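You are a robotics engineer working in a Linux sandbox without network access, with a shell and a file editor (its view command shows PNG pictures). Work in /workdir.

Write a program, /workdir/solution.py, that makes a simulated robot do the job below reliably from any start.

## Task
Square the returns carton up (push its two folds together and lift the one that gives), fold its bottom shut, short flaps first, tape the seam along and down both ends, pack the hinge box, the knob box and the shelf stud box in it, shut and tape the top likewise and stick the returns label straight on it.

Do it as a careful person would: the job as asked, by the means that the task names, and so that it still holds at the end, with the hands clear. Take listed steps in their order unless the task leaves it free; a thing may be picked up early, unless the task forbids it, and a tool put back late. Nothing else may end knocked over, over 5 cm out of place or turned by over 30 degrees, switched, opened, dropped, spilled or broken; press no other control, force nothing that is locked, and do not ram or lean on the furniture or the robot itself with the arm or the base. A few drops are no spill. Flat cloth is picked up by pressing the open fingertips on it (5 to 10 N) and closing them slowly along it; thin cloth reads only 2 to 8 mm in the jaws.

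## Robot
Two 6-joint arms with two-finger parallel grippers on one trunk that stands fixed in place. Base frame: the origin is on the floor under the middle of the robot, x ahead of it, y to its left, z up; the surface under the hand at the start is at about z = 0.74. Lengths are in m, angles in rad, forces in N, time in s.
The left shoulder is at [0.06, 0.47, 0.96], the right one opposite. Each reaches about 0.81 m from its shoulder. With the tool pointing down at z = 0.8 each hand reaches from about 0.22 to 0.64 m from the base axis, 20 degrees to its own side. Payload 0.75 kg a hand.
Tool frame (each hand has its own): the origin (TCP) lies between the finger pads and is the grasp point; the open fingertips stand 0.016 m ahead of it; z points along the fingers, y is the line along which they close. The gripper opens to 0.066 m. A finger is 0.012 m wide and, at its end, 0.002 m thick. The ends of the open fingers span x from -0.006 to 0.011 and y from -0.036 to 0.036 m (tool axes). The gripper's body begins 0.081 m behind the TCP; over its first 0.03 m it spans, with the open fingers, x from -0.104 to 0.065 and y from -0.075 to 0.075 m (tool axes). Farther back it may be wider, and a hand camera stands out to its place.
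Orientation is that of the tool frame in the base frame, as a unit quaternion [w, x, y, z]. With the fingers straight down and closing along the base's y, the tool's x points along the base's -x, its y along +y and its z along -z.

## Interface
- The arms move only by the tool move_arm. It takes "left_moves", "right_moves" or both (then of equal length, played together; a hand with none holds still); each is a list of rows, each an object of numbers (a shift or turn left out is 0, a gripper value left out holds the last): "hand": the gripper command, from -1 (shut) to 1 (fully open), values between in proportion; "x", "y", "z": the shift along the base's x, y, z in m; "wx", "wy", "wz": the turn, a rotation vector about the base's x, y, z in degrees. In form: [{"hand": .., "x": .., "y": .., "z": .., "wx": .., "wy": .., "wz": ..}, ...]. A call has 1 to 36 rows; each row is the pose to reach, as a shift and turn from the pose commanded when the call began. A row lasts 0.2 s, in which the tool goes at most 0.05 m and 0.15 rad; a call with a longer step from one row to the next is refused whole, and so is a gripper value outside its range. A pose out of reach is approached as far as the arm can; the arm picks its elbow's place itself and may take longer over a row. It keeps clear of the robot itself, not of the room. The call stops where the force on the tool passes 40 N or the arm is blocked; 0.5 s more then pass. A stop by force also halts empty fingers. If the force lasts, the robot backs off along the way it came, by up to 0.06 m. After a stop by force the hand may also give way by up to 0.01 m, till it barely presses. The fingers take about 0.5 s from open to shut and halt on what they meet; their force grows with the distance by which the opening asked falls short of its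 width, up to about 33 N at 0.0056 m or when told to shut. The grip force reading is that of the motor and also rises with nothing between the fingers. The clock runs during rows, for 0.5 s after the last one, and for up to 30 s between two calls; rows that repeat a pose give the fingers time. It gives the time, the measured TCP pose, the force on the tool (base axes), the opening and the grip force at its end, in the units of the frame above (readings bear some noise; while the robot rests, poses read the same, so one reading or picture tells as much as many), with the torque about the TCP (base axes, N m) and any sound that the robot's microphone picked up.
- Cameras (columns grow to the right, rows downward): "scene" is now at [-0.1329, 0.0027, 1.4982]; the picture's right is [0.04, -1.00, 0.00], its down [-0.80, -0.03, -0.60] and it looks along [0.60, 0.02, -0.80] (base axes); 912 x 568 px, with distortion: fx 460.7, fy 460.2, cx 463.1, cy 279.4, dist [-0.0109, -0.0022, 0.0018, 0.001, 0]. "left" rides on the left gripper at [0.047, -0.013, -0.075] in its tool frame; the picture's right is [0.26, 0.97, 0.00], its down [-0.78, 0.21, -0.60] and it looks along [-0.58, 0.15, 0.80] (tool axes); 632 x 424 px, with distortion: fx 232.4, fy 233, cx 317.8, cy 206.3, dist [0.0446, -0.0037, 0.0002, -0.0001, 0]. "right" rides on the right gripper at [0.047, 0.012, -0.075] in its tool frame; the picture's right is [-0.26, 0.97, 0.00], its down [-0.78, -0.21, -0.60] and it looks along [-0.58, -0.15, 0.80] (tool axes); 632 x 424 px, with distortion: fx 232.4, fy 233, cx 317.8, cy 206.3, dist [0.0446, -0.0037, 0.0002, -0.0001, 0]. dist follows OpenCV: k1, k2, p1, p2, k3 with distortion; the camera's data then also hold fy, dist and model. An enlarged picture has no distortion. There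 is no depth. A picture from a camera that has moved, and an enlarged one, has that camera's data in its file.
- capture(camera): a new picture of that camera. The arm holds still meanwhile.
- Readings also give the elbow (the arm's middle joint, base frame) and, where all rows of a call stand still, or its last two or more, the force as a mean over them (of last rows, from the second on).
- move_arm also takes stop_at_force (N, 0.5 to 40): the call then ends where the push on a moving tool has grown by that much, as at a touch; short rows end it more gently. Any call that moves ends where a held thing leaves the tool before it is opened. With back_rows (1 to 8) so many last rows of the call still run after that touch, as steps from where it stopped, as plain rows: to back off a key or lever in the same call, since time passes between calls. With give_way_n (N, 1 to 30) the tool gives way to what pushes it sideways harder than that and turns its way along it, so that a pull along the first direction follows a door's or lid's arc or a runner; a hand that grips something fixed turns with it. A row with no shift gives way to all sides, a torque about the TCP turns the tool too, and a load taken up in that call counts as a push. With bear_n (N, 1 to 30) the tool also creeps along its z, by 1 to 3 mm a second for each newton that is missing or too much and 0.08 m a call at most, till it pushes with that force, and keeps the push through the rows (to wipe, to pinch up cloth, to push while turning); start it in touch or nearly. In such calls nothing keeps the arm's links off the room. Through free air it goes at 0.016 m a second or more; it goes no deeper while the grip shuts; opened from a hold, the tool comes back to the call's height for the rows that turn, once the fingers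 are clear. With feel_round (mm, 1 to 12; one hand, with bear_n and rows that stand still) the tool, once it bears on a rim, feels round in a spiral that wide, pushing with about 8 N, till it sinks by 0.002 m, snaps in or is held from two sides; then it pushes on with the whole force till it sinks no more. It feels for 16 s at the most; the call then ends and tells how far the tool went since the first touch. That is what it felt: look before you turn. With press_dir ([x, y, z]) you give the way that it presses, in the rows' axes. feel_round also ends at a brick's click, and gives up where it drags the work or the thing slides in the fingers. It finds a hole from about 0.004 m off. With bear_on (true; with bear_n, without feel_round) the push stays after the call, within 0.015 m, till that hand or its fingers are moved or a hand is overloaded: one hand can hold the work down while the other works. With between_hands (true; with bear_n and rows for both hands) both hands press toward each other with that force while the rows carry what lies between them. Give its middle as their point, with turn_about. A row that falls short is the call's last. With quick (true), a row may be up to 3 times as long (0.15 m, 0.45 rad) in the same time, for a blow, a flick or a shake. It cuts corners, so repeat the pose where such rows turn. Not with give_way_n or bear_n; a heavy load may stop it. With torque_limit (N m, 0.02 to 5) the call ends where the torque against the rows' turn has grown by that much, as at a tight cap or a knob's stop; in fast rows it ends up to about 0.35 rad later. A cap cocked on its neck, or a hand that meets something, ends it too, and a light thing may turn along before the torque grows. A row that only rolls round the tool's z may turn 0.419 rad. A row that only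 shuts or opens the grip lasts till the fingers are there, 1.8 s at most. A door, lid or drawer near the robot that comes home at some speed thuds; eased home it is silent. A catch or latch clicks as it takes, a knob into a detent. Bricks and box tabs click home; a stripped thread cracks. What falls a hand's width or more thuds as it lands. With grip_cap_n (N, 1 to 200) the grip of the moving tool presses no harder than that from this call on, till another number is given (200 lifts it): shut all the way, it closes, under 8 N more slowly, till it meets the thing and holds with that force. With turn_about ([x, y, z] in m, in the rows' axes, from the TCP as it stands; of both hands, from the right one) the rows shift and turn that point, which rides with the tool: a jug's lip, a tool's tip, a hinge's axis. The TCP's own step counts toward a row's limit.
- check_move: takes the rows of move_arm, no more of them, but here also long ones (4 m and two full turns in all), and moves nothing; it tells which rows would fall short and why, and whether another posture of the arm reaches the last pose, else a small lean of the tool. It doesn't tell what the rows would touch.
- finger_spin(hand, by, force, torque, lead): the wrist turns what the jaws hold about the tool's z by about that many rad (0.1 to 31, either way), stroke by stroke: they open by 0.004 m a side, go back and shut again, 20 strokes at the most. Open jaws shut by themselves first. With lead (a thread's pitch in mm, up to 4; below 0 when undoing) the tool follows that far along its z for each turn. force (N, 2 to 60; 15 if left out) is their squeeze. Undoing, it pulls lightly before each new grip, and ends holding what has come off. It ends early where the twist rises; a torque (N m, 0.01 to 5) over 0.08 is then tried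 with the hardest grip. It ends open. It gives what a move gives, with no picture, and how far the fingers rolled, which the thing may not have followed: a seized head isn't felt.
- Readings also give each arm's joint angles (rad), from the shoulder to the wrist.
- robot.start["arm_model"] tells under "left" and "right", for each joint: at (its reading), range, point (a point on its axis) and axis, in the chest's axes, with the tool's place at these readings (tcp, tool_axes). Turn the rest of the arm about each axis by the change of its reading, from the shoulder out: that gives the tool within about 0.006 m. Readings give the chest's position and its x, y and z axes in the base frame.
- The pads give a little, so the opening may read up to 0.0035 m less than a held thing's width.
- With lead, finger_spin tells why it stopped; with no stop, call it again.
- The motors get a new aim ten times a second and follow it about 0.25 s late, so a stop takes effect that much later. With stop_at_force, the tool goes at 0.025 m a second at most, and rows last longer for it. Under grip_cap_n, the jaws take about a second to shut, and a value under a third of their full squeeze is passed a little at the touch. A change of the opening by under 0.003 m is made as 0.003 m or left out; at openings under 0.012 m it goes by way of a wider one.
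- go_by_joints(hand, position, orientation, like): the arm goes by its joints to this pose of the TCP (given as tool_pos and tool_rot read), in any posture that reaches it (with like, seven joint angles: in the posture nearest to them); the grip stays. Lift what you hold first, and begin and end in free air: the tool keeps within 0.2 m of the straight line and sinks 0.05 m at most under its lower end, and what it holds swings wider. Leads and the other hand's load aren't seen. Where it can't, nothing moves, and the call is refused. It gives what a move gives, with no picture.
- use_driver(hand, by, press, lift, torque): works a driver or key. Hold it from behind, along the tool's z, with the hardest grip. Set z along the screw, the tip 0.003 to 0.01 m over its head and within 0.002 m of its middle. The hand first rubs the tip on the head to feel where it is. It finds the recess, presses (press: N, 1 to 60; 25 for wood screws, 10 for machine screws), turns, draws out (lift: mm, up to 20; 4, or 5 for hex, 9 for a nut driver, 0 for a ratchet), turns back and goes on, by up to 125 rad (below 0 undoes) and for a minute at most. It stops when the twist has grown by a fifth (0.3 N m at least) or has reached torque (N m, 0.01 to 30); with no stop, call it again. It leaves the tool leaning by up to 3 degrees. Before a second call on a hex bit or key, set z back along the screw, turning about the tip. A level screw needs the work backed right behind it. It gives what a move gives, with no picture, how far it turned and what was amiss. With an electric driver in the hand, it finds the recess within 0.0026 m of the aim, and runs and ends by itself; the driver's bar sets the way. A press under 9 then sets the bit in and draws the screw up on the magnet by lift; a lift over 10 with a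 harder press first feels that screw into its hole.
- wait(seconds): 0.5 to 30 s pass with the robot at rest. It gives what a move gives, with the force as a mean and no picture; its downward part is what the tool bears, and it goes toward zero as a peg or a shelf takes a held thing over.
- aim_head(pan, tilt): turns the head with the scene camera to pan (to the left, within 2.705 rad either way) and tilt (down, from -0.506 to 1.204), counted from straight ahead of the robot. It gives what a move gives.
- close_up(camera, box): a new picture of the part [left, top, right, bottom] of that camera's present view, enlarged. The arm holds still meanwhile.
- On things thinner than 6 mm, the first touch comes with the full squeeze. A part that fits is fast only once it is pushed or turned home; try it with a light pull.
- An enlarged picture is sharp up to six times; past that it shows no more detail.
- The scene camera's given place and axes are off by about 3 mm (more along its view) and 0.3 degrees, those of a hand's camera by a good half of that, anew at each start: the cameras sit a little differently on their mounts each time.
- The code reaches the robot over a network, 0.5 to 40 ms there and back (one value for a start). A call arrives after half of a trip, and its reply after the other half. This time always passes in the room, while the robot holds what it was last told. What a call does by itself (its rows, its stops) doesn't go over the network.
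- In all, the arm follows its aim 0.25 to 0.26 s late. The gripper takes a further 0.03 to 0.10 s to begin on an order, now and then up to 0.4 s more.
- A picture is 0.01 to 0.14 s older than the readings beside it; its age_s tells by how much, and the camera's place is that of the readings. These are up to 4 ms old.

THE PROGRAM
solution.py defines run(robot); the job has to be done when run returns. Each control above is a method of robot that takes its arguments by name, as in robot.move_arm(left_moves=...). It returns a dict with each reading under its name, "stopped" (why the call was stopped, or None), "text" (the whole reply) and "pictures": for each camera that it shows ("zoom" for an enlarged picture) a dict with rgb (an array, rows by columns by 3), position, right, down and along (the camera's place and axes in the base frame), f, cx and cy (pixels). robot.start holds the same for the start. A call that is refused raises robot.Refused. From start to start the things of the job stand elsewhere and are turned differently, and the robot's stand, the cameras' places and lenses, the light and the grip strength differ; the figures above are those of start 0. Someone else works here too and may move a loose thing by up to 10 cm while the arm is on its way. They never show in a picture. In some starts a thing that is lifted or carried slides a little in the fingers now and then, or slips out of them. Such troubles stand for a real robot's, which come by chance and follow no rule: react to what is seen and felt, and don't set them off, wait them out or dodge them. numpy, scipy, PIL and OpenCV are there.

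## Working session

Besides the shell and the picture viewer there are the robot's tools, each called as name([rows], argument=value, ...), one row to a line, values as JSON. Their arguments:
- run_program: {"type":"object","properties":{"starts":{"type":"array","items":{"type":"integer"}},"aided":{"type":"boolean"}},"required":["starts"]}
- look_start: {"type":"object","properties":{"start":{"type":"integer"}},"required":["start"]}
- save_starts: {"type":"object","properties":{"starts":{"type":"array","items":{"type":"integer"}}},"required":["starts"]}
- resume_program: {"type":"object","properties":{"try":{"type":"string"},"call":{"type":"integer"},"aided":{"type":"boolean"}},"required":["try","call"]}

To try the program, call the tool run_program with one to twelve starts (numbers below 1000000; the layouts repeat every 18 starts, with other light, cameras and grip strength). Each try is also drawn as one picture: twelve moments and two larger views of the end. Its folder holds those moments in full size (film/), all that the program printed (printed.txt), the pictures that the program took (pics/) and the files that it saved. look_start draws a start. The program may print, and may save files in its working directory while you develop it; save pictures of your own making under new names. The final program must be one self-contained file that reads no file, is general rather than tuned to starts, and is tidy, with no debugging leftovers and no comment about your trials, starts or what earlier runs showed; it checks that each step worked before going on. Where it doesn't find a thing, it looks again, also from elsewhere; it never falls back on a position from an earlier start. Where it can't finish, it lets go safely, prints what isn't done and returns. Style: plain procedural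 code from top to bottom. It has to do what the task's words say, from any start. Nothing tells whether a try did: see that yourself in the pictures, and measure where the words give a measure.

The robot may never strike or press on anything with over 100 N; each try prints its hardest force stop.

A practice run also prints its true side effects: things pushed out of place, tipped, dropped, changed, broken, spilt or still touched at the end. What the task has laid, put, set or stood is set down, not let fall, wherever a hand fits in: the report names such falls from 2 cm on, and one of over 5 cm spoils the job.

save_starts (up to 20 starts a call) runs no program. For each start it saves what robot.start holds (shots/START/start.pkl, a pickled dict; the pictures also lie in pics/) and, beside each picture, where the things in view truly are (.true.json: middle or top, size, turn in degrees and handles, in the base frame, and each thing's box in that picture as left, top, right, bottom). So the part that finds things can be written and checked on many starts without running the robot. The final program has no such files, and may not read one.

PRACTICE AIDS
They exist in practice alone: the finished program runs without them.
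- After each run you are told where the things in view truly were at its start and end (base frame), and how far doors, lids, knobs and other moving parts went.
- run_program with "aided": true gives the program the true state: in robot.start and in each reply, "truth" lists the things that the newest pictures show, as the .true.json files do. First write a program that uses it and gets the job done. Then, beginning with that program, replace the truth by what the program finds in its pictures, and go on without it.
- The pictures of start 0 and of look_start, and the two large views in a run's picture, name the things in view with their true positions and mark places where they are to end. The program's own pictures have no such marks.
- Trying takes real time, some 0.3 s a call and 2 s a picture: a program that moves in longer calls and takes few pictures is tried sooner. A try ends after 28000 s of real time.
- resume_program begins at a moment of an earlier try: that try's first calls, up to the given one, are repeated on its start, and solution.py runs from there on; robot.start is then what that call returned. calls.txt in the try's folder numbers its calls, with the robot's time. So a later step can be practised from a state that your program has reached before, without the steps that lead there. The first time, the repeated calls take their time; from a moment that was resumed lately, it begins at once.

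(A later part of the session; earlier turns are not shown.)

run_program(starts=[108,109,110,111,112,113,114,115,116,117,118,120], aided=false)

```text
start 108: the program ran to its end; ended at 1547 s after 1364 calls; force stops 0; side effects: none; picture: runs/165_start108/film.png
truly, at the start (base frame, m): returns carton middle [0.375, -0.132, 0.742], turned -90.0 degrees; hinge box middle [0.338, 0.208, 0.759], turned -56.0 degrees; returns carton inside top [0.331, -0.133, 0.818], turned -90.0 degrees; knob box middle [0.325, 0.058, 0.759], turned 24.0 degrees; shelf stud box middle [0.531, 0.038, 0.754], turned 117.0 degrees; returns label middle [0.523, 0.204, 0.815], turned -117.0 degrees; returns carton left bottom flap middle [0.29, -0.098, 0.748], turned to 0.0 degrees (shut 90.0, open 0.0); returns carton front bottom flap middle [0.286, -0.133, 0.742], turned to 0.0 degrees (shut 90.0, open 0.0); returns carton left wall middle [0.375, -0.097, 0.748], turned to 2.0 degrees (shut 90.0, open 0.0); returns carton back bottom flap middle [0.287, -0.283, 0.751], turned to 0.0 degrees (shut 90.0, open 0.0); returns carton back wall middle [0.376, -0.282, 0.751], turned to 178.0 degrees (shut 90.0, open 0.0); returns carton left top flap middle [0.46, -0.097, 0.748], turned to 0.0 degrees (shut 90.0, open 0.0); returns carton front top flap middle [0.464, -0.132, 0.742], turned to 0.0 degrees (shut 90.0, open 0.0); returns carton back top flap middle [0.465, -0.282, 0.751], turned to 0.0 degrees (shut 90.0, open 0.0); label feeder middle [0.546, 0.192, 0.777], turned -117.0 degrees
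truly, at the end (base frame, m): returns carton middle [0.397, -0.094, 0.792], turned 161.0 degrees; hinge box middle [0.436, -0.019, 0.764], turned -107.0 degrees; knob box middle [0.42, -0.027, 0.802], turned 74.0 degrees; shelf stud box middle [0.373, -0.009, 0.761], turned -108.0 degrees; returns label middle [0.431, 0.001, 0.845], turned -110.0 degrees; blue tape gun middle [0.498, -0.537, 0.769], turned 10.0 degrees
truly, parts that move: returns carton left bottom flap turns from 90 (shut) to 0 (open) degrees: 0 at the start, -8.5 to 151.7 on the way, 89.7 at the end; returns carton front bottom flap turns from 90 (shut) to 0 (open) degrees: 0 at the start, -0.2 to 90.4 on the way, 90 at the end; returns carton left wall turns from 90 (shut) to 0 (open) degrees: 2 at the start, 2 to 135 on the way, 89.8 at the end; returns carton back bottom flap turns from 90 (shut) to 0 (open) degrees: 0 at the start, -10.2 to 90.4 on the way, 90 at the end; returns carton back wall turns from 90 (shut) to 0 (open) degrees: 178 at the start, 45 to 178 on the way, 90.2 at the end; returns carton left top flap turns from 90 (shut) to 0 (open) degrees: 0 at the start, -1.8 to 145.6 on the way, 89.8 at the end; returns carton front top flap turns from 90 (shut) to 0 (open) degrees: 0 at the start, -111.1 to 90.3 on the way, 89.9 at the end; returns carton back top flap turns from 90 (shut) to 0 (open) degrees: 0 at the start, -113.8 to 90.3 on the way, 90.2 at the end
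Trying again, because the knob box has slipped
The carton is packed, taped and labelled.

start 109: the program ran to its end; ended at 1550 s after 1391 calls; force stops 0; side effects: none; picture: runs/165_start109/film.png
truly, at the start (base frame, m): returns carton middle [0.434, -0.083, 0.742], turned -79.0 degrees; hinge box middle [0.262, 0.247, 0.759], turned 177.0 degrees; returns carton inside top [0.39, -0.092, 0.818], turned -79.0 degrees; knob box middle [0.282, 0.078, 0.759], turned 100.0 degrees; shelf stud box middle [0.428, 0.098, 0.754], turned -31.0 degrees; returns label middle [0.401, 0.241, 0.815], turned -64.0 degrees; label feeder middle [0.424, 0.252, 0.777], turned -64.0 degrees; returns carton front bottom flap middle [0.347, -0.1, 0.742], turned to 0.0 degrees (shut 90.0, open 0.0); returns carton left bottom flap middle [0.344, -0.065, 0.748], turned to 0.0 degrees (shut 90.0, open 0.0); returns carton back bottom flap middle [0.375, -0.247, 0.751], turned to 0.0 degrees (shut 90.0, open 0.0); returns carton left wall middle [0.427, -0.049, 0.748], turned to 2.0 degrees (shut 90.0, open 0.0); returns carton back wall middle [0.463, -0.23, 0.751], turned to 178.0 degrees (shut 90.0, open 0.0); returns carton left top flap middle [0.511, -0.032, 0.748], turned to 0.0 degrees (shut 90.0, open 0.0); returns carton front top flap middle [0.521, -0.066, 0.742], turned to 0.0 degrees (shut 90.0, open 0.0); returns carton back top flap middle [0.55, -0.213, 0.751], turned to 0.0 degrees (shut 90.0, open 0.0); leaflet middle [0.72, -0.114, 0.873], turned -78.0 degrees
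truly, at the end (base frame, m): returns carton middle [0.397, -0.112, 0.792], turned 165.0 degrees; hinge box middle [0.422, -0.053, 0.763], turned -104.0 degrees; knob box middle [0.412, -0.047, 0.801], turned 76.0 degrees; shelf stud box middle [0.36, -0.034, 0.761], turned 78.0 degrees; returns label middle [0.421, -0.014, 0.845], turned -106.0 degrees; blue tape gun middle [0.491, -0.538, 0.769], turned 18.0 degrees
truly, parts that move: returns carton front bottom flap turns from 90 (shut) to 0 (open) degrees: 0 at the start, -2.8 to 90.4 on the way, 89.9 at the end; returns carton left bottom flap turns from 90 (shut) to 0 (open) degrees: 0 at the start, -6.6 to 150.6 on the way, 89.7 at the end; returns carton back bottom flap turns from 90 (shut) to 0 (open) degrees: 0 at the start, -10 to 90.4 on the way, 89.9 at the end; returns carton left wall turns from 90 (shut) to 0 (open) degrees: 2 at the start, 2 to 135 on the way, 90 at the end; returns carton back wall turns from 90 (shut) to 0 (open) degrees: 178 at the start, 45 to 178 on the way, 90 at the end; returns carton left top flap turns from 90 (shut) to 0 (open) degrees: 0 at the start, -2 to 156.2 on the way, 94.6 at the end; returns carton front top flap turns from 90 (shut) to 0 (open) degrees: 0 at the start, -110.1 to 90.3 on the way, 90 at the end; returns carton back top flap turns from 90 (shut) to 0 (open) degrees: 0 at the start, -93.1 to 90.3 on the way, 90.2 at the end
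The carton is packed, taped and labelled.

start 110: the program ran to its end; ended at 1354 s after 1201 calls; force stops 0; side effects: none; picture: runs/165_start110/film.png
truly, at the start (base frame, m): hinge box middle [0.424, 0.277, 0.759], turned 153.0 degrees; returns carton inside top [0.437, -0.077, 0.818], turned -95.0 degrees; knob box middle [0.405, 0.121, 0.759], turned -10.0 degrees; shelf stud box middle [0.553, 0.091, 0.754], turned 23.0 degrees; returns label middle [0.602, 0.258, 0.815], turned -66.0 degrees; returns carton front bottom flap middle [0.393, -0.074, 0.742], turned to 0.0 degrees (shut 90.0, open 0.0); returns carton left bottom flap middle [0.4, -0.039, 0.748], turned to 0.0 degrees (shut 90.0, open 0.0); returns carton back bottom flap middle [0.381, -0.223, 0.751], turned to 0.0 degrees (shut 90.0, open 0.0); returns carton left wall middle [0.485, -0.046, 0.748], turned to 2.0 degrees (shut 90.0, open 0.0); returns carton back wall middle [0.47, -0.23, 0.751], turned to 178.0 degrees (shut 90.0, open 0.0); returns carton left top flap middle [0.569, -0.053, 0.748], turned to 0.0 degrees (shut 90.0, open 0.0); returns carton front top flap middle [0.57, -0.088, 0.742], turned to 0.0 degrees (shut 90.0, open 0.0); returns carton back top flap middle [0.558, -0.238, 0.751], turned to 0.0 degrees (shut 90.0, open 0.0); label feeder middle [0.626, 0.269, 0.777], turned -66.0 degrees; blue tape gun middle [0.493, -0.453, 0.769], turned 4.0 degrees
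truly, at the end (base frame, m): returns carton middle [0.421, -0.056, 0.792], turned 169.0 degrees; hinge box middle [0.449, 0.008, 0.765], turned -101.0 degrees; knob box middle [0.438, 0.012, 0.802], turned 80.0 degrees; shelf stud box middle [0.382, 0.024, 0.761], turned 80.0 degrees; returns label middle [0.602, 0.258, 0.815], turned -66.0 degrees; blue tape gun middle [0.533, -0.459, 0.769], turned 4.0 degrees
truly, parts that move: returns carton front bottom flap turns from 90 (shut) to 0 (open) degrees: 0 at the start, -0.1 to 90.4 on the way, 90 at the end; returns carton left bottom flap turns from 90 (shut) to 0 (open) degrees: 0 at the start, -11.2 to 150.6 on the way, 89.7 at the end; returns carton back bottom flap turns from 90 (shut) to 0 (open) degrees: 0 at the start, -9.6 to 90.4 on the way, 90 at the end; returns carton left wall turns from 90 (shut) to 0 (open) degrees: 2 at the start, 2 to 135 on the way, 89.1 at the end; returns carton back wall turns from 90 (shut) to 0 (open) degrees: 178 at the start, 45 to 178 on the way, 90.9 at the end; returns carton left top flap turns from 90 (shut) to 0 (open) degrees: 0 at the start, -1.4 to 155.9 on the way, 94.8 at the end; returns carton front top flap turns from 90 (shut) to 0 (open) degrees: 0 at the start, -106.3 to 90.6 on the way, 90.4 at the end; returns carton back top flap turns from 90 (shut) to 0 (open) degrees: 0 at the start, -109.4 to 90.4 on the way, 90.3 at the end
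Trying again, because the hinge box has slipped
Trying again, because the tape gun has slipped or caught
Trying again, because a finger has landed on the tape gun
Stopped, because a finger has landed on the tape gun. Not done: taping its top, labelling it.

start 111: the program ran to its end; ended at 1647 s after 1471 calls; force stops 0; side effects: none; picture: runs/165_start111/film.png
truly, at the start (base frame, m): returns carton middle [0.389, -0.041, 0.742], turned -114.0 degrees; hinge box middle [0.442, 0.133, 0.759], turned -9.0 degrees; returns carton inside top [0.348, -0.023, 0.818], turned -114.0 degrees; knob box middle [0.26, 0.187, 0.759], turned -75.0 degrees; shelf stud box middle [0.32, 0.311, 0.754], turned -73.0 degrees; returns label middle [0.451, 0.263, 0.815], turned -75.0 degrees; returns carton back wall middle [0.329, -0.178, 0.751], turned to 178.0 degrees (shut 90.0, open 0.0); returns carton left wall middle [0.403, -0.008, 0.748], turned to 2.0 degrees (shut 90.0, open 0.0); returns carton front bottom flap middle [0.308, -0.005, 0.742], turned to 0.0 degrees (shut 90.0, open 0.0); returns carton back bottom flap middle [0.247, -0.142, 0.751], turned to 0.0 degrees (shut 90.0, open 0.0); returns carton left bottom flap middle [0.326, 0.026, 0.748], turned to 0.0 degrees (shut 90.0, open 0.0); label feeder middle [0.476, 0.269, 0.777], turned -75.0 degrees; returns carton front top flap middle [0.47, -0.076, 0.742], turned to 0.0 degrees (shut 90.0, open 0.0); returns carton back top flap middle [0.41, -0.214, 0.751], turned to 0.0 degrees (shut 90.0, open 0.0); returns carton left top flap middle [0.481, -0.043, 0.748], turned to 0.0 degrees (shut 90.0, open 0.0); blue tape gun middle [0.355, -0.405, 0.769], turned -1.0 degrees
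truly, at the end (base frame, m): returns carton middle [0.39, -0.047, 0.792], turned 161.0 degrees; hinge box middle [0.425, 0.019, 0.764], turned 72.0 degrees; returns carton inside top [0.415, 0.026, 0.748], turned 161.0 degrees; knob box middle [0.411, 0.019, 0.801], turned -107.0 degrees; shelf stud box middle [0.364, 0.033, 0.761], turned 72.0 degrees; returns label middle [0.429, 0.052, 0.846], turned -109.0 degrees; blue tape gun middle [0.356, -0.406, 0.769], turned -1.0 degrees
truly, parts that move: returns carton back wall turns from 90 (shut) to 0 (open) degrees: 178 at the start, 45 to 178 on the way, 90.8 at the end; returns carton left wall turns from 90 (shut) to 0 (open) degrees: 2 at the start, 2 to 135 on the way, 89.2 at the end; returns carton front bottom flap turns from 90 (shut) to 0 (open) degrees: 0 at the start, 0 to 90.3 on the way, 89.9 at the end; returns carton back bottom flap turns from 90 (shut) to 0 (open) degrees: 0 at the start, -4.8 to 90.3 on the way, 90 at the end; returns carton left bottom flap turns from 90 (shut) to 0 (open) degrees: 0 at the start, -7 to 146.8 on the way, 89.7 at the end; returns carton front top flap turns from 90 (shut) to 0 (open) degrees: 0 at the start, -110 to 90.5 on the way, 90.1 at the end; returns carton back top flap turns from 90 (shut) to 0 (open) degrees: 0 at the start, -106.7 to 90.4 on the way, 90.2 at the end; returns carton left top flap turns from 90 (shut) to 0 (open) degrees: 0 at the start, -1.5 to 156.3 on the way, 94.6 at the end
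Trying again, because the knob box has slipped
Trying again, because the knob box has slipped
Trying again, because the tube is still lying
The carton is packed, taped and labelled.

start 112: the program ran to its end; ended at 945 s after 839 calls; force stops 0; side effects: none; picture: runs/165_start112/film.png
truly, at the start (base frame, m): returns carton middle [0.434, -0.154, 0.742], turned -91.0 degrees; hinge box middle [0.503, 0.21, 0.759], turned -86.0 degrees; returns carton inside top [0.389, -0.153, 0.818], turned -91.0 degrees; knob box middle [0.385, 0.104, 0.759], turned 10.0 degrees; shelf stud box middle [0.616, 0.061, 0.754], turned -178.0 degrees; returns label middle [0.605, 0.189, 0.815], turned -106.0 degrees; returns carton left bottom flap middle [0.349, -0.117, 0.748], turned to 0.0 degrees (shut 90.0, open 0.0); returns carton front bottom flap middle [0.345, -0.152, 0.742], turned to 0.0 degrees (shut 90.0, open 0.0); returns carton left wall middle [0.434, -0.118, 0.748], turned to 2.0 degrees (shut 90.0, open 0.0); returns carton back bottom flap middle [0.343, -0.302, 0.751], turned to 0.0 degrees (shut 90.0, open 0.0); label feeder middle [0.63, 0.182, 0.777], turned -106.0 degrees; returns carton back wall middle [0.432, -0.303, 0.751], turned to 178.0 degrees (shut 90.0, open 0.0); returns carton left top flap middle [0.519, -0.12, 0.748], turned to 0.0 degrees (shut 90.0, open 0.0); returns carton front top flap middle [0.523, -0.155, 0.742], turned to 0.0 degrees (shut 90.0, open 0.0); returns carton back top flap middle [0.52, -0.305, 0.751], turned to 0.0 degrees (shut 90.0, open 0.0)
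truly, at the end (base frame, m): returns carton middle [0.414, -0.061, 0.792], turned 169.0 degrees; hinge box middle [0.518, 0.441, 0.759], turned -91.0 degrees; knob box middle [0.399, 0.439, 0.759], turned -151.0 degrees; shelf stud box middle [0.521, 0.318, 0.754], turned 179.0 degrees; returns label middle [0.606, 0.189, 0.815], turned -106.0 degrees; blue tape gun middle [0.517, -0.521, 0.769], turned 10.0 degrees
truly, parts that move: returns carton left bottom flap turns from 90 (shut) to 0 (open) degrees: 0 at the start, -10.1 to 150.6 on the way, 89.9 at the end; returns carton front bottom flap turns from 90 (shut) to 0 (open) degrees: 0 at the start, -0.6 to 90.4 on the way, 90 at the end; returns carton left wall turns from 90 (shut) to 0 (open) degrees: 2 at the start, 2 to 135 on the way, 90.8 at the end; returns carton back bottom flap turns from 90 (shut) to 0 (open) degrees: 0 at the start, -10.7 to 90.4 on the way, 90.2 at the end; returns carton back wall turns from 90 (shut) to 0 (open) degrees: 178 at the start, 45 to 178 on the way, 89.2 at the end; returns carton left top flap turns from 90 (shut) to 0 (open) degrees: 0 at the start, -1.5 to 0 on the way, -1.2 at the end; returns carton front top flap turns from 90 (shut) to 0 (open) degrees: 0 at the start, -107.9 to 7.1 on the way, -59.2 at the end; returns carton back top flap turns from 90 (shut) to 0 (open) degrees: 0 at the start, -99.9 to 11.8 on the way, -54.9 at the end
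Trying again, because a finger has landed on or beside the hinge box
Trying again, because the shelf stud box has slipped
Trying again, because a finger has landed on or beside the shelf stud box
Trying again, because a finger has landed on or beside the shelf stud box
Stopped, because a finger has landed on or beside the shelf stud box. Not done: packing the boxes, folding its top shut, taping its top, labelling it.

start 113: the program ran to its end; ended at 1578 s after 1429 calls; force stops 0; side effects: none; picture: runs/165_start113/film.png
truly, at the start (base frame, m): hinge box middle [0.448, 0.242, 0.759], turned 179.0 degrees; returns carton inside top [0.463, -0.145, 0.818], turned -100.0 degrees; knob box middle [0.351, 0.072, 0.759], turned 33.0 degrees; shelf stud box middle [0.526, 0.04, 0.754], turned 158.0 degrees; returns label middle [0.585, 0.174, 0.815], turned -97.0 degrees; returns carton left bottom flap middle [0.429, -0.103, 0.748], turned to 0.0 degrees (shut 90.0, open 0.0); returns carton front bottom flap middle [0.419, -0.137, 0.742], turned to 0.0 degrees (shut 90.0, open 0.0); returns carton back bottom flap middle [0.394, -0.285, 0.751], turned to 0.0 degrees (shut 90.0, open 0.0); returns carton left wall middle [0.513, -0.118, 0.748], turned to 2.0 degrees (shut 90.0, open 0.0); returns carton right bottom flap middle [0.392, -0.32, 0.744], turned to -0.0 degrees (shut 90.0, open 0.0); returns carton back wall middle [0.482, -0.3, 0.751], turned to 178.0 degrees (shut 90.0, open 0.0); returns carton left top flap middle [0.596, -0.132, 0.748], turned to 0.0 degrees (shut 90.0, open 0.0); label feeder middle [0.611, 0.17, 0.777], turned -97.0 degrees; returns carton front top flap middle [0.594, -0.167, 0.742], turned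 to 0.0 degrees (shut 90.0, open 0.0); returns carton back top flap middle [0.569, -0.315, 0.751], turned to 0.0 degrees (shut 90.0, open 0.0)
truly, at the end (base frame, m): returns carton middle [0.411, -0.058, 0.792], turned 159.0 degrees; hinge box middle [0.443, 0.003, 0.764], turned 72.0 degrees; knob box middle [0.43, 0.012, 0.801], turned 72.0 degrees; shelf stud box middle [0.383, 0.024, 0.761], turned -108.0 degrees; returns label middle [0.447, 0.042, 0.845], turned -111.0 degrees; blue tape gun middle [0.517, -0.557, 0.769], turned 38.0 degrees
truly, parts that move: returns carton left bottom flap turns from 90 (shut) to 0 (open) degrees: 0 at the start, -10.4 to 152.3 on the way, 89.7 at the end; returns carton front bottom flap turns from 90 (shut) to 0 (open) degrees: 0 at the start, -0.5 to 90.4 on the way, 89.9 at the end; returns carton back bottom flap turns from 90 (shut) to 0 (open) degrees: 0 at the start, -9.8 to 90.4 on the way, 89.9 at the end; returns carton left wall turns from 90 (shut) to 0 (open) degrees: 2 at the start, 2 to 135 on the way, 87.9 at the end; returns carton right bottom flap turns from 90 (shut) to 0 (open) degrees: -0 at the start, -7.7 to 150.2 on the way, 89.7 at the end; returns carton back wall turns from 90 (shut) to 0 (open) degrees: 178 at the start, 45 to 178 on the way, 92.1 at the end; returns carton left top flap turns from 90 (shut) to 0 (open) degrees: 0 at the start, -1.9 to 157.8 on the way, 95.5 at the end; returns carton front top flap turns from 90 (shut) to 0 (open) degrees: 0 at the start, -118.5 to 90.5 on the way, 90 at the end
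Trying again, because the hinge box is not under the hand
The carton is packed, taped and labelled.

start 114: the program ran to its end; ended at 1615 s after 1441 calls; force stops 0; side effects: none; picture: runs/165_start114/film.png
truly, at the start (base frame, m): returns carton middle [0.424, -0.061, 0.742], turned -84.0 degrees; hinge box middle [0.448, 0.281, 0.759], turned -33.0 degrees; returns carton inside top [0.38, -0.066, 0.818], turned -84.0 degrees; knob box middle [0.37, 0.113, 0.759], turned 163.0 degrees; shelf stud box middle [0.526, 0.162, 0.754], turned 54.0 degrees; returns label middle [0.557, 0.31, 0.815], turned -95.0 degrees; returns carton left bottom flap middle [0.336, -0.036, 0.748], turned to 0.0 degrees (shut 90.0, open 0.0); returns carton front bottom flap middle [0.336, -0.071, 0.742], turned to 0.0 degrees (shut 90.0, open 0.0); returns carton left wall middle [0.42, -0.026, 0.748], turned to 2.0 degrees (shut 90.0, open 0.0); returns carton back bottom flap middle [0.353, -0.22, 0.751], turned to 0.0 degrees (shut 90.0, open 0.0); returns carton back wall middle [0.441, -0.21, 0.751], turned to 178.0 degrees (shut 90.0, open 0.0); returns carton left top flap middle [0.504, -0.017, 0.748], turned to 0.0 degrees (shut 90.0, open 0.0); returns carton front top flap middle [0.512, -0.051, 0.742], turned to 0.0 degrees (shut 90.0, open 0.0); label feeder middle [0.583, 0.308, 0.777], turned -95.0 degrees; returns carton back top flap middle [0.529, -0.2, 0.751], turned to 0.0 degrees (shut 90.0, open 0.0); blue tape gun middle [0.436, -0.401, 0.769], turned 14.0 degrees
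truly, at the end (base frame, m): returns carton middle [0.406, -0.042, 0.792], turned 162.0 degrees; hinge box middle [0.443, 0.022, 0.765], turned -107.0 degrees; knob box middle [0.429, 0.027, 0.801], turned -106.0 degrees; shelf stud box middle [0.379, 0.041, 0.761], turned 73.0 degrees; returns label middle [0.44, 0.055, 0.845], turned -108.0 degrees; blue tape gun middle [0.437, -0.404, 0.769], turned 13.0 degrees
truly, parts that move: returns carton left bottom flap turns from 90 (shut) to 0 (open) degrees: 0 at the start, -9.5 to 149.5 on the way, 89.7 at the end; returns carton front bottom flap turns from 90 (shut) to 0 (open) degrees: 0 at the start, -0.1 to 90.3 on the way, 89.9 at the end; returns carton left wall turns from 90 (shut) to 0 (open) degrees: 2 at the start, 2 to 135 on the way, 89.2 at the end; returns carton back bottom flap turns from 90 (shut) to 0 (open) degrees: 0 at the start, -8.8 to 90.4 on the way, 89.9 at the end; returns carton back wall turns from 90 (shut) to 0 (open) degrees: 178 at the start, 45 to 178 on the way, 90.8 at the end; returns carton left top flap turns from 90 (shut) to 0 (open) degrees: 0 at the start, -1.5 to 155.8 on the way, 94.2 at the end; returns carton front top flap turns from 90 (shut) to 0 (open) degrees: 0 at the start, -108.6 to 90.6 on the way, 90 at the end; returns carton back top flap turns from 90 (shut) to 0 (open) degrees: 0 at the start, -105.8 to 90.5 on the way, 90.2 at the end
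the robot refused go_by_joints: it found no way there; nothing moved
Trying again, because the tube is still lying
The carton is packed, taped and labelled.

start 115: the program ran to its end; ended at 1631 s after 1506 calls; force stops 0; side effects: none; picture: runs/165_start115/film.png
truly, at the start (base frame, m): returns carton middle [0.456, -0.183, 0.742], turned -58.0 degrees; hinge box middle [0.47, 0.157, 0.759], turned 29.0 degrees; returns carton inside top [0.419, -0.207, 0.818], turned -58.0 degrees; knob box middle [0.495, 0.004, 0.759], turned 178.0 degrees; shelf stud box middle [0.642, -0.072, 0.754], turned 24.0 degrees; returns label middle [0.66, 0.116, 0.815], turned -66.0 degrees; returns carton left bottom flap middle [0.366, -0.199, 0.748], turned to 0.0 degrees (shut 90.0, open 0.0); returns carton front bottom flap middle [0.381, -0.231, 0.742], turned to 0.0 degrees (shut 90.0, open 0.0); returns carton left wall middle [0.438, -0.154, 0.748], turned to 2.0 degrees (shut 90.0, open 0.0); returns carton left top flap middle [0.51, -0.109, 0.748], turned to 0.0 degrees (shut 90.0, open 0.0); returns carton back bottom flap middle [0.461, -0.358, 0.751], turned to 0.0 degrees (shut 90.0, open 0.0); returns carton front top flap middle [0.532, -0.136, 0.742], turned to 0.0 degrees (shut 90.0, open 0.0); returns carton back wall middle [0.536, -0.31, 0.751], turned to 178.0 degrees (shut 90.0, open 0.0); label feeder middle [0.684, 0.127, 0.777], turned -66.0 degrees; returns carton back top flap middle [0.611, -0.263, 0.751], turned to 0.0 degrees (shut 90.0, open 0.0)
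truly, at the end (base frame, m): returns carton middle [0.419, -0.155, 0.792], turned 161.0 degrees; hinge box middle [0.455, -0.087, 0.764], turned 72.0 degrees; knob box middle [0.444, -0.089, 0.802], turned 73.0 degrees; shelf stud box middle [0.39, -0.069, 0.761], turned 71.0 degrees; returns label middle [0.452, -0.051, 0.845], turned -107.0 degrees; blue tape gun middle [0.57, -0.604, 0.769], turned -7.0 degrees
truly, parts that move: returns carton left bottom flap turns from 90 (shut) to 0 (open) degrees: 0 at the start, -8.1 to 151.4 on the way, 89.7 at the end; returns carton front bottom flap turns from 90 (shut) to 0 (open) degrees: 0 at the start, 0 to 90.4 on the way, 90 at the end; returns carton left wall turns from 90 (shut) to 0 (open) degrees: 2 at the start, 2 to 135 on the way, 88.2 at the end; returns carton left top flap turns from 90 (shut) to 0 (open) degrees: 0 at the start, -1.5 to 154.7 on the way, 93.9 at the end; returns carton back bottom flap turns from 90 (shut) to 0 (open) degrees: 0 at the start, -10.3 to 90.3 on the way, 90 at the end; returns carton front top flap turns from 90 (shut) to 0 (open) degrees: 0 at the start, -109.4 to 90.5 on the way, 90 at the end; returns carton back wall turns from 90 (shut) to 0 (open) degrees: 178 at the start, 45 to 178 on the way, 91.8 at the end; returns carton back top flap turns from 90 (shut) to 0 (open) degrees: 0 at the start, -103 to 90.3 on the way, 90.2 at the end
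The carton is packed, taped and labelled.

start 116: the program ran to its end; ended at 1498 s after 1325 calls; force stops 0; side effects: none; picture: runs/165_start116/film.png
truly, at the start (base frame, m): returns carton middle [0.421, -0.145, 0.742], turned -117.0 degrees; hinge box middle [0.334, 0.161, 0.759], turned -1.0 degrees; returns carton inside top [0.381, -0.125, 0.818], turned -117.0 degrees; knob box middle [0.467, 0.048, 0.759], turned -174.0 degrees; shelf stud box middle [0.596, -0.041, 0.754], turned -97.0 degrees; returns label middle [0.574, 0.117, 0.815], turned -91.0 degrees; returns carton back wall middle [0.353, -0.279, 0.751], turned to 178.0 degrees (shut 90.0, open 0.0); returns carton back bottom flap middle [0.274, -0.239, 0.751], turned to 0.0 degrees (shut 90.0, open 0.0); returns carton left wall middle [0.437, -0.114, 0.748], turned to 2.0 degrees (shut 90.0, open 0.0); returns carton front bottom flap middle [0.342, -0.105, 0.742], turned to 0.0 degrees (shut 90.0, open 0.0); returns carton left bottom flap middle [0.361, -0.076, 0.748], turned to 0.0 degrees (shut 90.0, open 0.0); returns carton back top flap middle [0.432, -0.319, 0.751], turned to 0.0 degrees (shut 90.0, open 0.0); returns carton front top flap middle [0.5, -0.186, 0.742], turned to 0.0 degrees (shut 90.0, open 0.0); returns carton left top flap middle [0.513, -0.153, 0.748], turned to 0.0 degrees (shut 90.0, open 0.0); label feeder middle [0.6, 0.117, 0.777], turned -91.0 degrees; leaflet middle [0.749, -0.246, 0.873], turned -89.0 degrees
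truly, at the end (base frame, m): returns carton middle [0.393, -0.103, 0.792], turned 160.0 degrees; hinge box middle [0.426, -0.035, 0.764], turned -104.0 degrees; knob box middle [0.414, -0.036, 0.802], turned -106.0 degrees; shelf stud box middle [0.366, -0.021, 0.761], turned 74.0 degrees; returns label middle [0.425, -0.006, 0.845], turned -110.0 degrees; blue tape gun middle [0.524, -0.57, 0.769], turned 3.0 degrees
truly, parts that move: returns carton back wall turns from 90 (shut) to 0 (open) degrees: 178 at the start, 45 to 178 on the way, 92.6 at the end; returns carton back bottom flap turns from 90 (shut) to 0 (open) degrees: 0 at the start, -10.5 to 90.4 on the way, 90 at the end; returns carton left wall turns from 90 (shut) to 0 (open) degrees: 2 at the start, 2 to 135 on the way, 87.4 at the end; returns carton front bottom flap turns from 90 (shut) to 0 (open) degrees: 0 at the start, -0.7 to 90.4 on the way, 90 at the end; returns carton left bottom flap turns from 90 (shut) to 0 (open) degrees: 0 at the start, -9.3 to 151.4 on the way, 89.7 at the end; returns carton back top flap turns from 90 (shut) to 0 (open) degrees: 0 at the start, -116.7 to 90.3 on the way, 90.2 at the end; returns carton front top flap turns from 90 (shut) to 0 (open) degrees: 0 at the start, -113.3 to 90.4 on the way, 90 at the end; returns carton left top flap turns from 90 (shut) to 0 (open) degrees: 0 at the start, -1.4 to 154 on the way, 93.2 at the end
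Trying again, because the hinge box is not under the hand
The carton is packed, taped and labelled.

start 117: the program ran to its end; ended at 1650 s after 1450 calls; force stops 0; side effects: none; picture: runs/165_start117/film.png
truly, at the start (base frame, m): returns carton middle [0.306, -0.247, 0.742], turned -90.0 degrees; hinge box middle [0.245, 0.158, 0.759], turned -104.0 degrees; returns carton inside top [0.262, -0.247, 0.818], turned -90.0 degrees; knob box middle [0.239, -0.03, 0.759], turned 106.0 degrees; shelf stud box middle [0.402, -0.079, 0.754], turned -24.0 degrees; returns label middle [0.365, 0.119, 0.815], turned -54.0 degrees; label feeder middle [0.386, 0.134, 0.777], turned -54.0 degrees; returns carton back top flap middle [0.395, -0.397, 0.751], turned to 0.0 degrees (shut 90.0, open 0.0); leaflet middle [0.609, -0.269, 0.873], turned -92.0 degrees; returns carton front top flap middle [0.395, -0.247, 0.742], turned to 0.0 degrees (shut 90.0, open 0.0); returns carton left top flap middle [0.391, -0.212, 0.748], turned to 0.0 degrees (shut 90.0, open 0.0); returns carton back wall middle [0.306, -0.397, 0.751], turned to 178.0 degrees (shut 90.0, open 0.0); returns carton left wall middle [0.307, -0.212, 0.748], turned to 2.0 degrees (shut 90.0, open 0.0); returns carton back bottom flap middle [0.217, -0.397, 0.751], turned to 0.0 degrees (shut 90.0, open 0.0); returns carton front bottom flap middle [0.218, -0.247, 0.742], turned to 0.0 degrees (shut 90.0, open 0.0); returns carton left bottom flap middle [0.222, -0.212, 0.748], turned to 0.0 degrees (shut 90.0, open 0.0)
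truly, at the end (base frame, m): returns carton middle [0.344, -0.142, 0.792], turned 154.0 degrees; hinge box middle [0.387, -0.078, 0.764], turned 68.0 degrees; knob box middle [0.372, -0.08, 0.802], turned -111.0 degrees; shelf stud box middle [0.327, -0.057, 0.761], turned 68.0 degrees; returns label middle [0.386, -0.05, 0.845], turned -117.0 degrees; blue tape gun middle [0.359, -0.657, 0.769], turned -12.0 degrees
truly, parts that move: returns carton back top flap turns from 90 (shut) to 0 (open) degrees: 0 at the start, -109.9 to 90.3 on the way, 90.2 at the end; returns carton front top flap turns from 90 (shut) to 0 (open) degrees: 0 at the start, -114.8 to 90.4 on the way, 90 at the end; returns carton left top flap turns from 90 (shut) to 0 (open) degrees: 0 at the start, -1.8 to 154.2 on the way, 93.4 at the end; returns carton back wall turns from 90 (shut) to 0 (open) degrees: 178 at the start, 46.7 to 178 on the way, 92.6 at the end; returns carton left wall turns from 90 (shut) to 0 (open) degrees: 2 at the start, 2 to 133.3 on the way, 87.4 at the end; returns carton back bottom flap turns from 90 (shut) to 0 (open) degrees: 0 at the start, -9.7 to 90.4 on the way, 90 at the end; returns carton front bottom flap turns from 90 (shut) to 0 (open) degrees: 0 at the start, -0.1 to 90.4 on the way, 90 at the end; returns carton left bottom flap turns from 90 (shut) to 0 (open) degrees: 0 at the start, -8.7 to 151.2 on the way, 89.7 at the end
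the robot refused go_by_joints: it found no way there; nothing moved
The carton is packed, taped and labelled.

start 118: the program ran to its end; ended at 1654 s after 1506 calls; force stops 0; side effects: none; picture: runs/165_start118/film.png
truly, at the start (base frame, m): returns carton middle [0.397, -0.164, 0.742], turned -112.0 degrees; hinge box middle [0.38, 0.108, 0.759], turned -76.0 degrees; returns carton inside top [0.355, -0.148, 0.818], turned -112.0 degrees; knob box middle [0.25, 0.039, 0.759], turned 84.0 degrees; shelf stud box middle [0.529, -0.006, 0.754], turned 94.0 degrees; returns label middle [0.47, 0.125, 0.815], turned -90.0 degrees; returns carton back top flap middle [0.424, -0.336, 0.751], turned to 0.0 degrees (shut 90.0, open 0.0); returns carton front top flap middle [0.479, -0.196, 0.742], turned to 0.0 degrees (shut 90.0, open 0.0); returns carton back wall middle [0.342, -0.303, 0.751], turned to 178.0 degrees (shut 90.0, open 0.0); label feeder middle [0.496, 0.125, 0.777], turned -90.0 degrees; returns carton left top flap middle [0.488, -0.162, 0.748], turned to 0.0 degrees (shut 90.0, open 0.0); leaflet middle [0.719, -0.25, 0.873], turned -90.0 degrees; returns carton left wall middle [0.409, -0.131, 0.748], turned to 2.0 degrees (shut 90.0, open 0.0); returns carton left bottom flap middle [0.33, -0.1, 0.748], turned to 0.0 degrees (shut 90.0, open 0.0); returns carton back bottom flap middle [0.259, -0.271, 0.751], turned to 0.0 degrees (shut 90.0, open 0.0); returns carton front bottom flap middle [0.314, -0.131, 0.742], turned to 0.0 degrees (shut 90.0, open 0.0)
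truly, at the end (base frame, m): returns carton middle [0.397, -0.12, 0.792], turned 164.0 degrees; hinge box middle [0.424, -0.053, 0.764], turned 76.0 degrees; knob box middle [0.409, -0.052, 0.801], turned -104.0 degrees; shelf stud box middle [0.362, -0.038, 0.761], turned 75.0 degrees; returns label middle [0.424, -0.019, 0.845], turned -107.0 degrees; blue tape gun middle [0.396, -0.586, 0.769], turned 15.0 degrees
truly, parts that move: returns carton back top flap turns from 90 (shut) to 0 (open) degrees: 0 at the start, -109.8 to 90.4 on the way, 90.2 at the end; returns carton front top flap turns from 90 (shut) to 0 (open) degrees: 0 at the start, -114.5 to 90.3 on the way, 90 at the end; returns carton back wall turns from 90 (shut) to 0 (open) degrees: 178 at the start, 45 to 178 on the way, 91.8 at the end; returns carton left top flap turns from 90 (shut) to 0 (open) degrees: 0 at the start, -1.8 to 156.1 on the way, 94.5 at the end; returns carton left wall turns from 90 (shut) to 0 (open) degrees: 2 at the start, 2 to 135 on the way, 88.2 at the end; returns carton left bottom flap turns from 90 (shut) to 0 (open) degrees: 0 at the start, -11.3 to 149.9 on the way, 89.7 at the end; returns carton back bottom flap turns from 90 (shut) to 0 (open) degrees: 0 at the start, -10.4 to 90.4 on the way, 90 at the end; returns carton front bottom flap turns from 90 (shut) to 0 (open) degrees: 0 at the start, -2.1 to 90.4 on the way, 90 at the end
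The carton is packed, taped and labelled.

start 120: the program ran to its end; ended at 1688 s after 1508 calls; force stops 0; side effects: none; picture: runs/165_start120/film.png
truly, at the start (base frame, m): hinge box middle [0.503, -0.082, 0.759], turned -149.0 degrees; returns carton inside top [0.467, -0.253, 0.818], turned -110.0 degrees; knob box middle [0.487, 0.038, 0.759], turned 85.0 degrees; shelf stud box middle [0.358, -0.124, 0.754], turned -162.0 degrees; returns label middle [0.578, 0.049, 0.815], turned -80.0 degrees; returns carton front bottom flap middle [0.426, -0.238, 0.742], turned to 0.0 degrees (shut 90.0, open 0.0); returns carton back bottom flap middle [0.376, -0.379, 0.751], turned to 0.0 degrees (shut 90.0, open 0.0); returns carton left bottom flap middle [0.441, -0.206, 0.748], turned to 0.0 degrees (shut 90.0, open 0.0); returns carton right bottom flap middle [0.367, -0.414, 0.744], turned to -0.0 degrees (shut 90.0, open 0.0); returns carton left wall middle [0.521, -0.235, 0.748], turned to 2.0 degrees (shut 90.0, open 0.0); returns carton back wall middle [0.459, -0.409, 0.751], turned to 178.0 degrees (shut 90.0, open 0.0); label feeder middle [0.604, 0.053, 0.777], turned -80.0 degrees; returns carton front top flap middle [0.593, -0.298, 0.742], turned to 0.0 degrees (shut 90.0, open 0.0); returns carton left top flap middle [0.601, -0.263, 0.748], turned to 0.0 degrees (shut 90.0, open 0.0); returns carton back top flap middle [0.543, -0.439, 0.751], turned to 0.0 degrees (shut 90.0, open 0.0)
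truly, at the end (base frame, m): returns carton middle [0.391, -0.191, 0.792], turned 159.0 degrees; hinge box middle [0.426, -0.126, 0.764], turned -110.0 degrees; knob box middle [0.413, -0.122, 0.801], turned -110.0 degrees; shelf stud box middle [0.367, -0.104, 0.761], turned -111.0 degrees; returns label middle [0.422, -0.093, 0.845], turned -111.0 degrees; blue tape gun middle [0.495, -0.659, 0.769], turned 5.0 degrees
truly, parts that move: returns carton front bottom flap turns from 90 (shut) to 0 (open) degrees: 0 at the start, -0.2 to 90.4 on the way, 90 at the end; returns carton back bottom flap turns from 90 (shut) to 0 (open) degrees: 0 at the start, -10.2 to 90.4 on the way, 90 at the end; returns carton left bottom flap turns from 90 (shut) to 0 (open) degrees: 0 at the start, -8.3 to 149.8 on the way, 89.7 at the end; returns carton right bottom flap turns from 90 (shut) to 0 (open) degrees: -0 at the start, -11.4 to 151.4 on the way, 89.7 at the end; returns carton left wall turns from 90 (shut) to 0 (open) degrees: 2 at the start, 2 to 135 on the way, 89.7 at the end; returns carton back wall turns from 90 (shut) to 0 (open) degrees: 178 at the start, 45 to 178 on the way, 90.3 at the end; returns carton front top flap turns from 90 (shut) to 0 (open) degrees: 0 at the start, -120.8 to 90.3 on the way, 90 at the end; returns carton left top flap turns from 90 (shut) to 0 (open) degrees: 0 at the start, -1.5 to 158.1 on the way, 95.6 at the end
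The carton is packed, taped and labelled.
```

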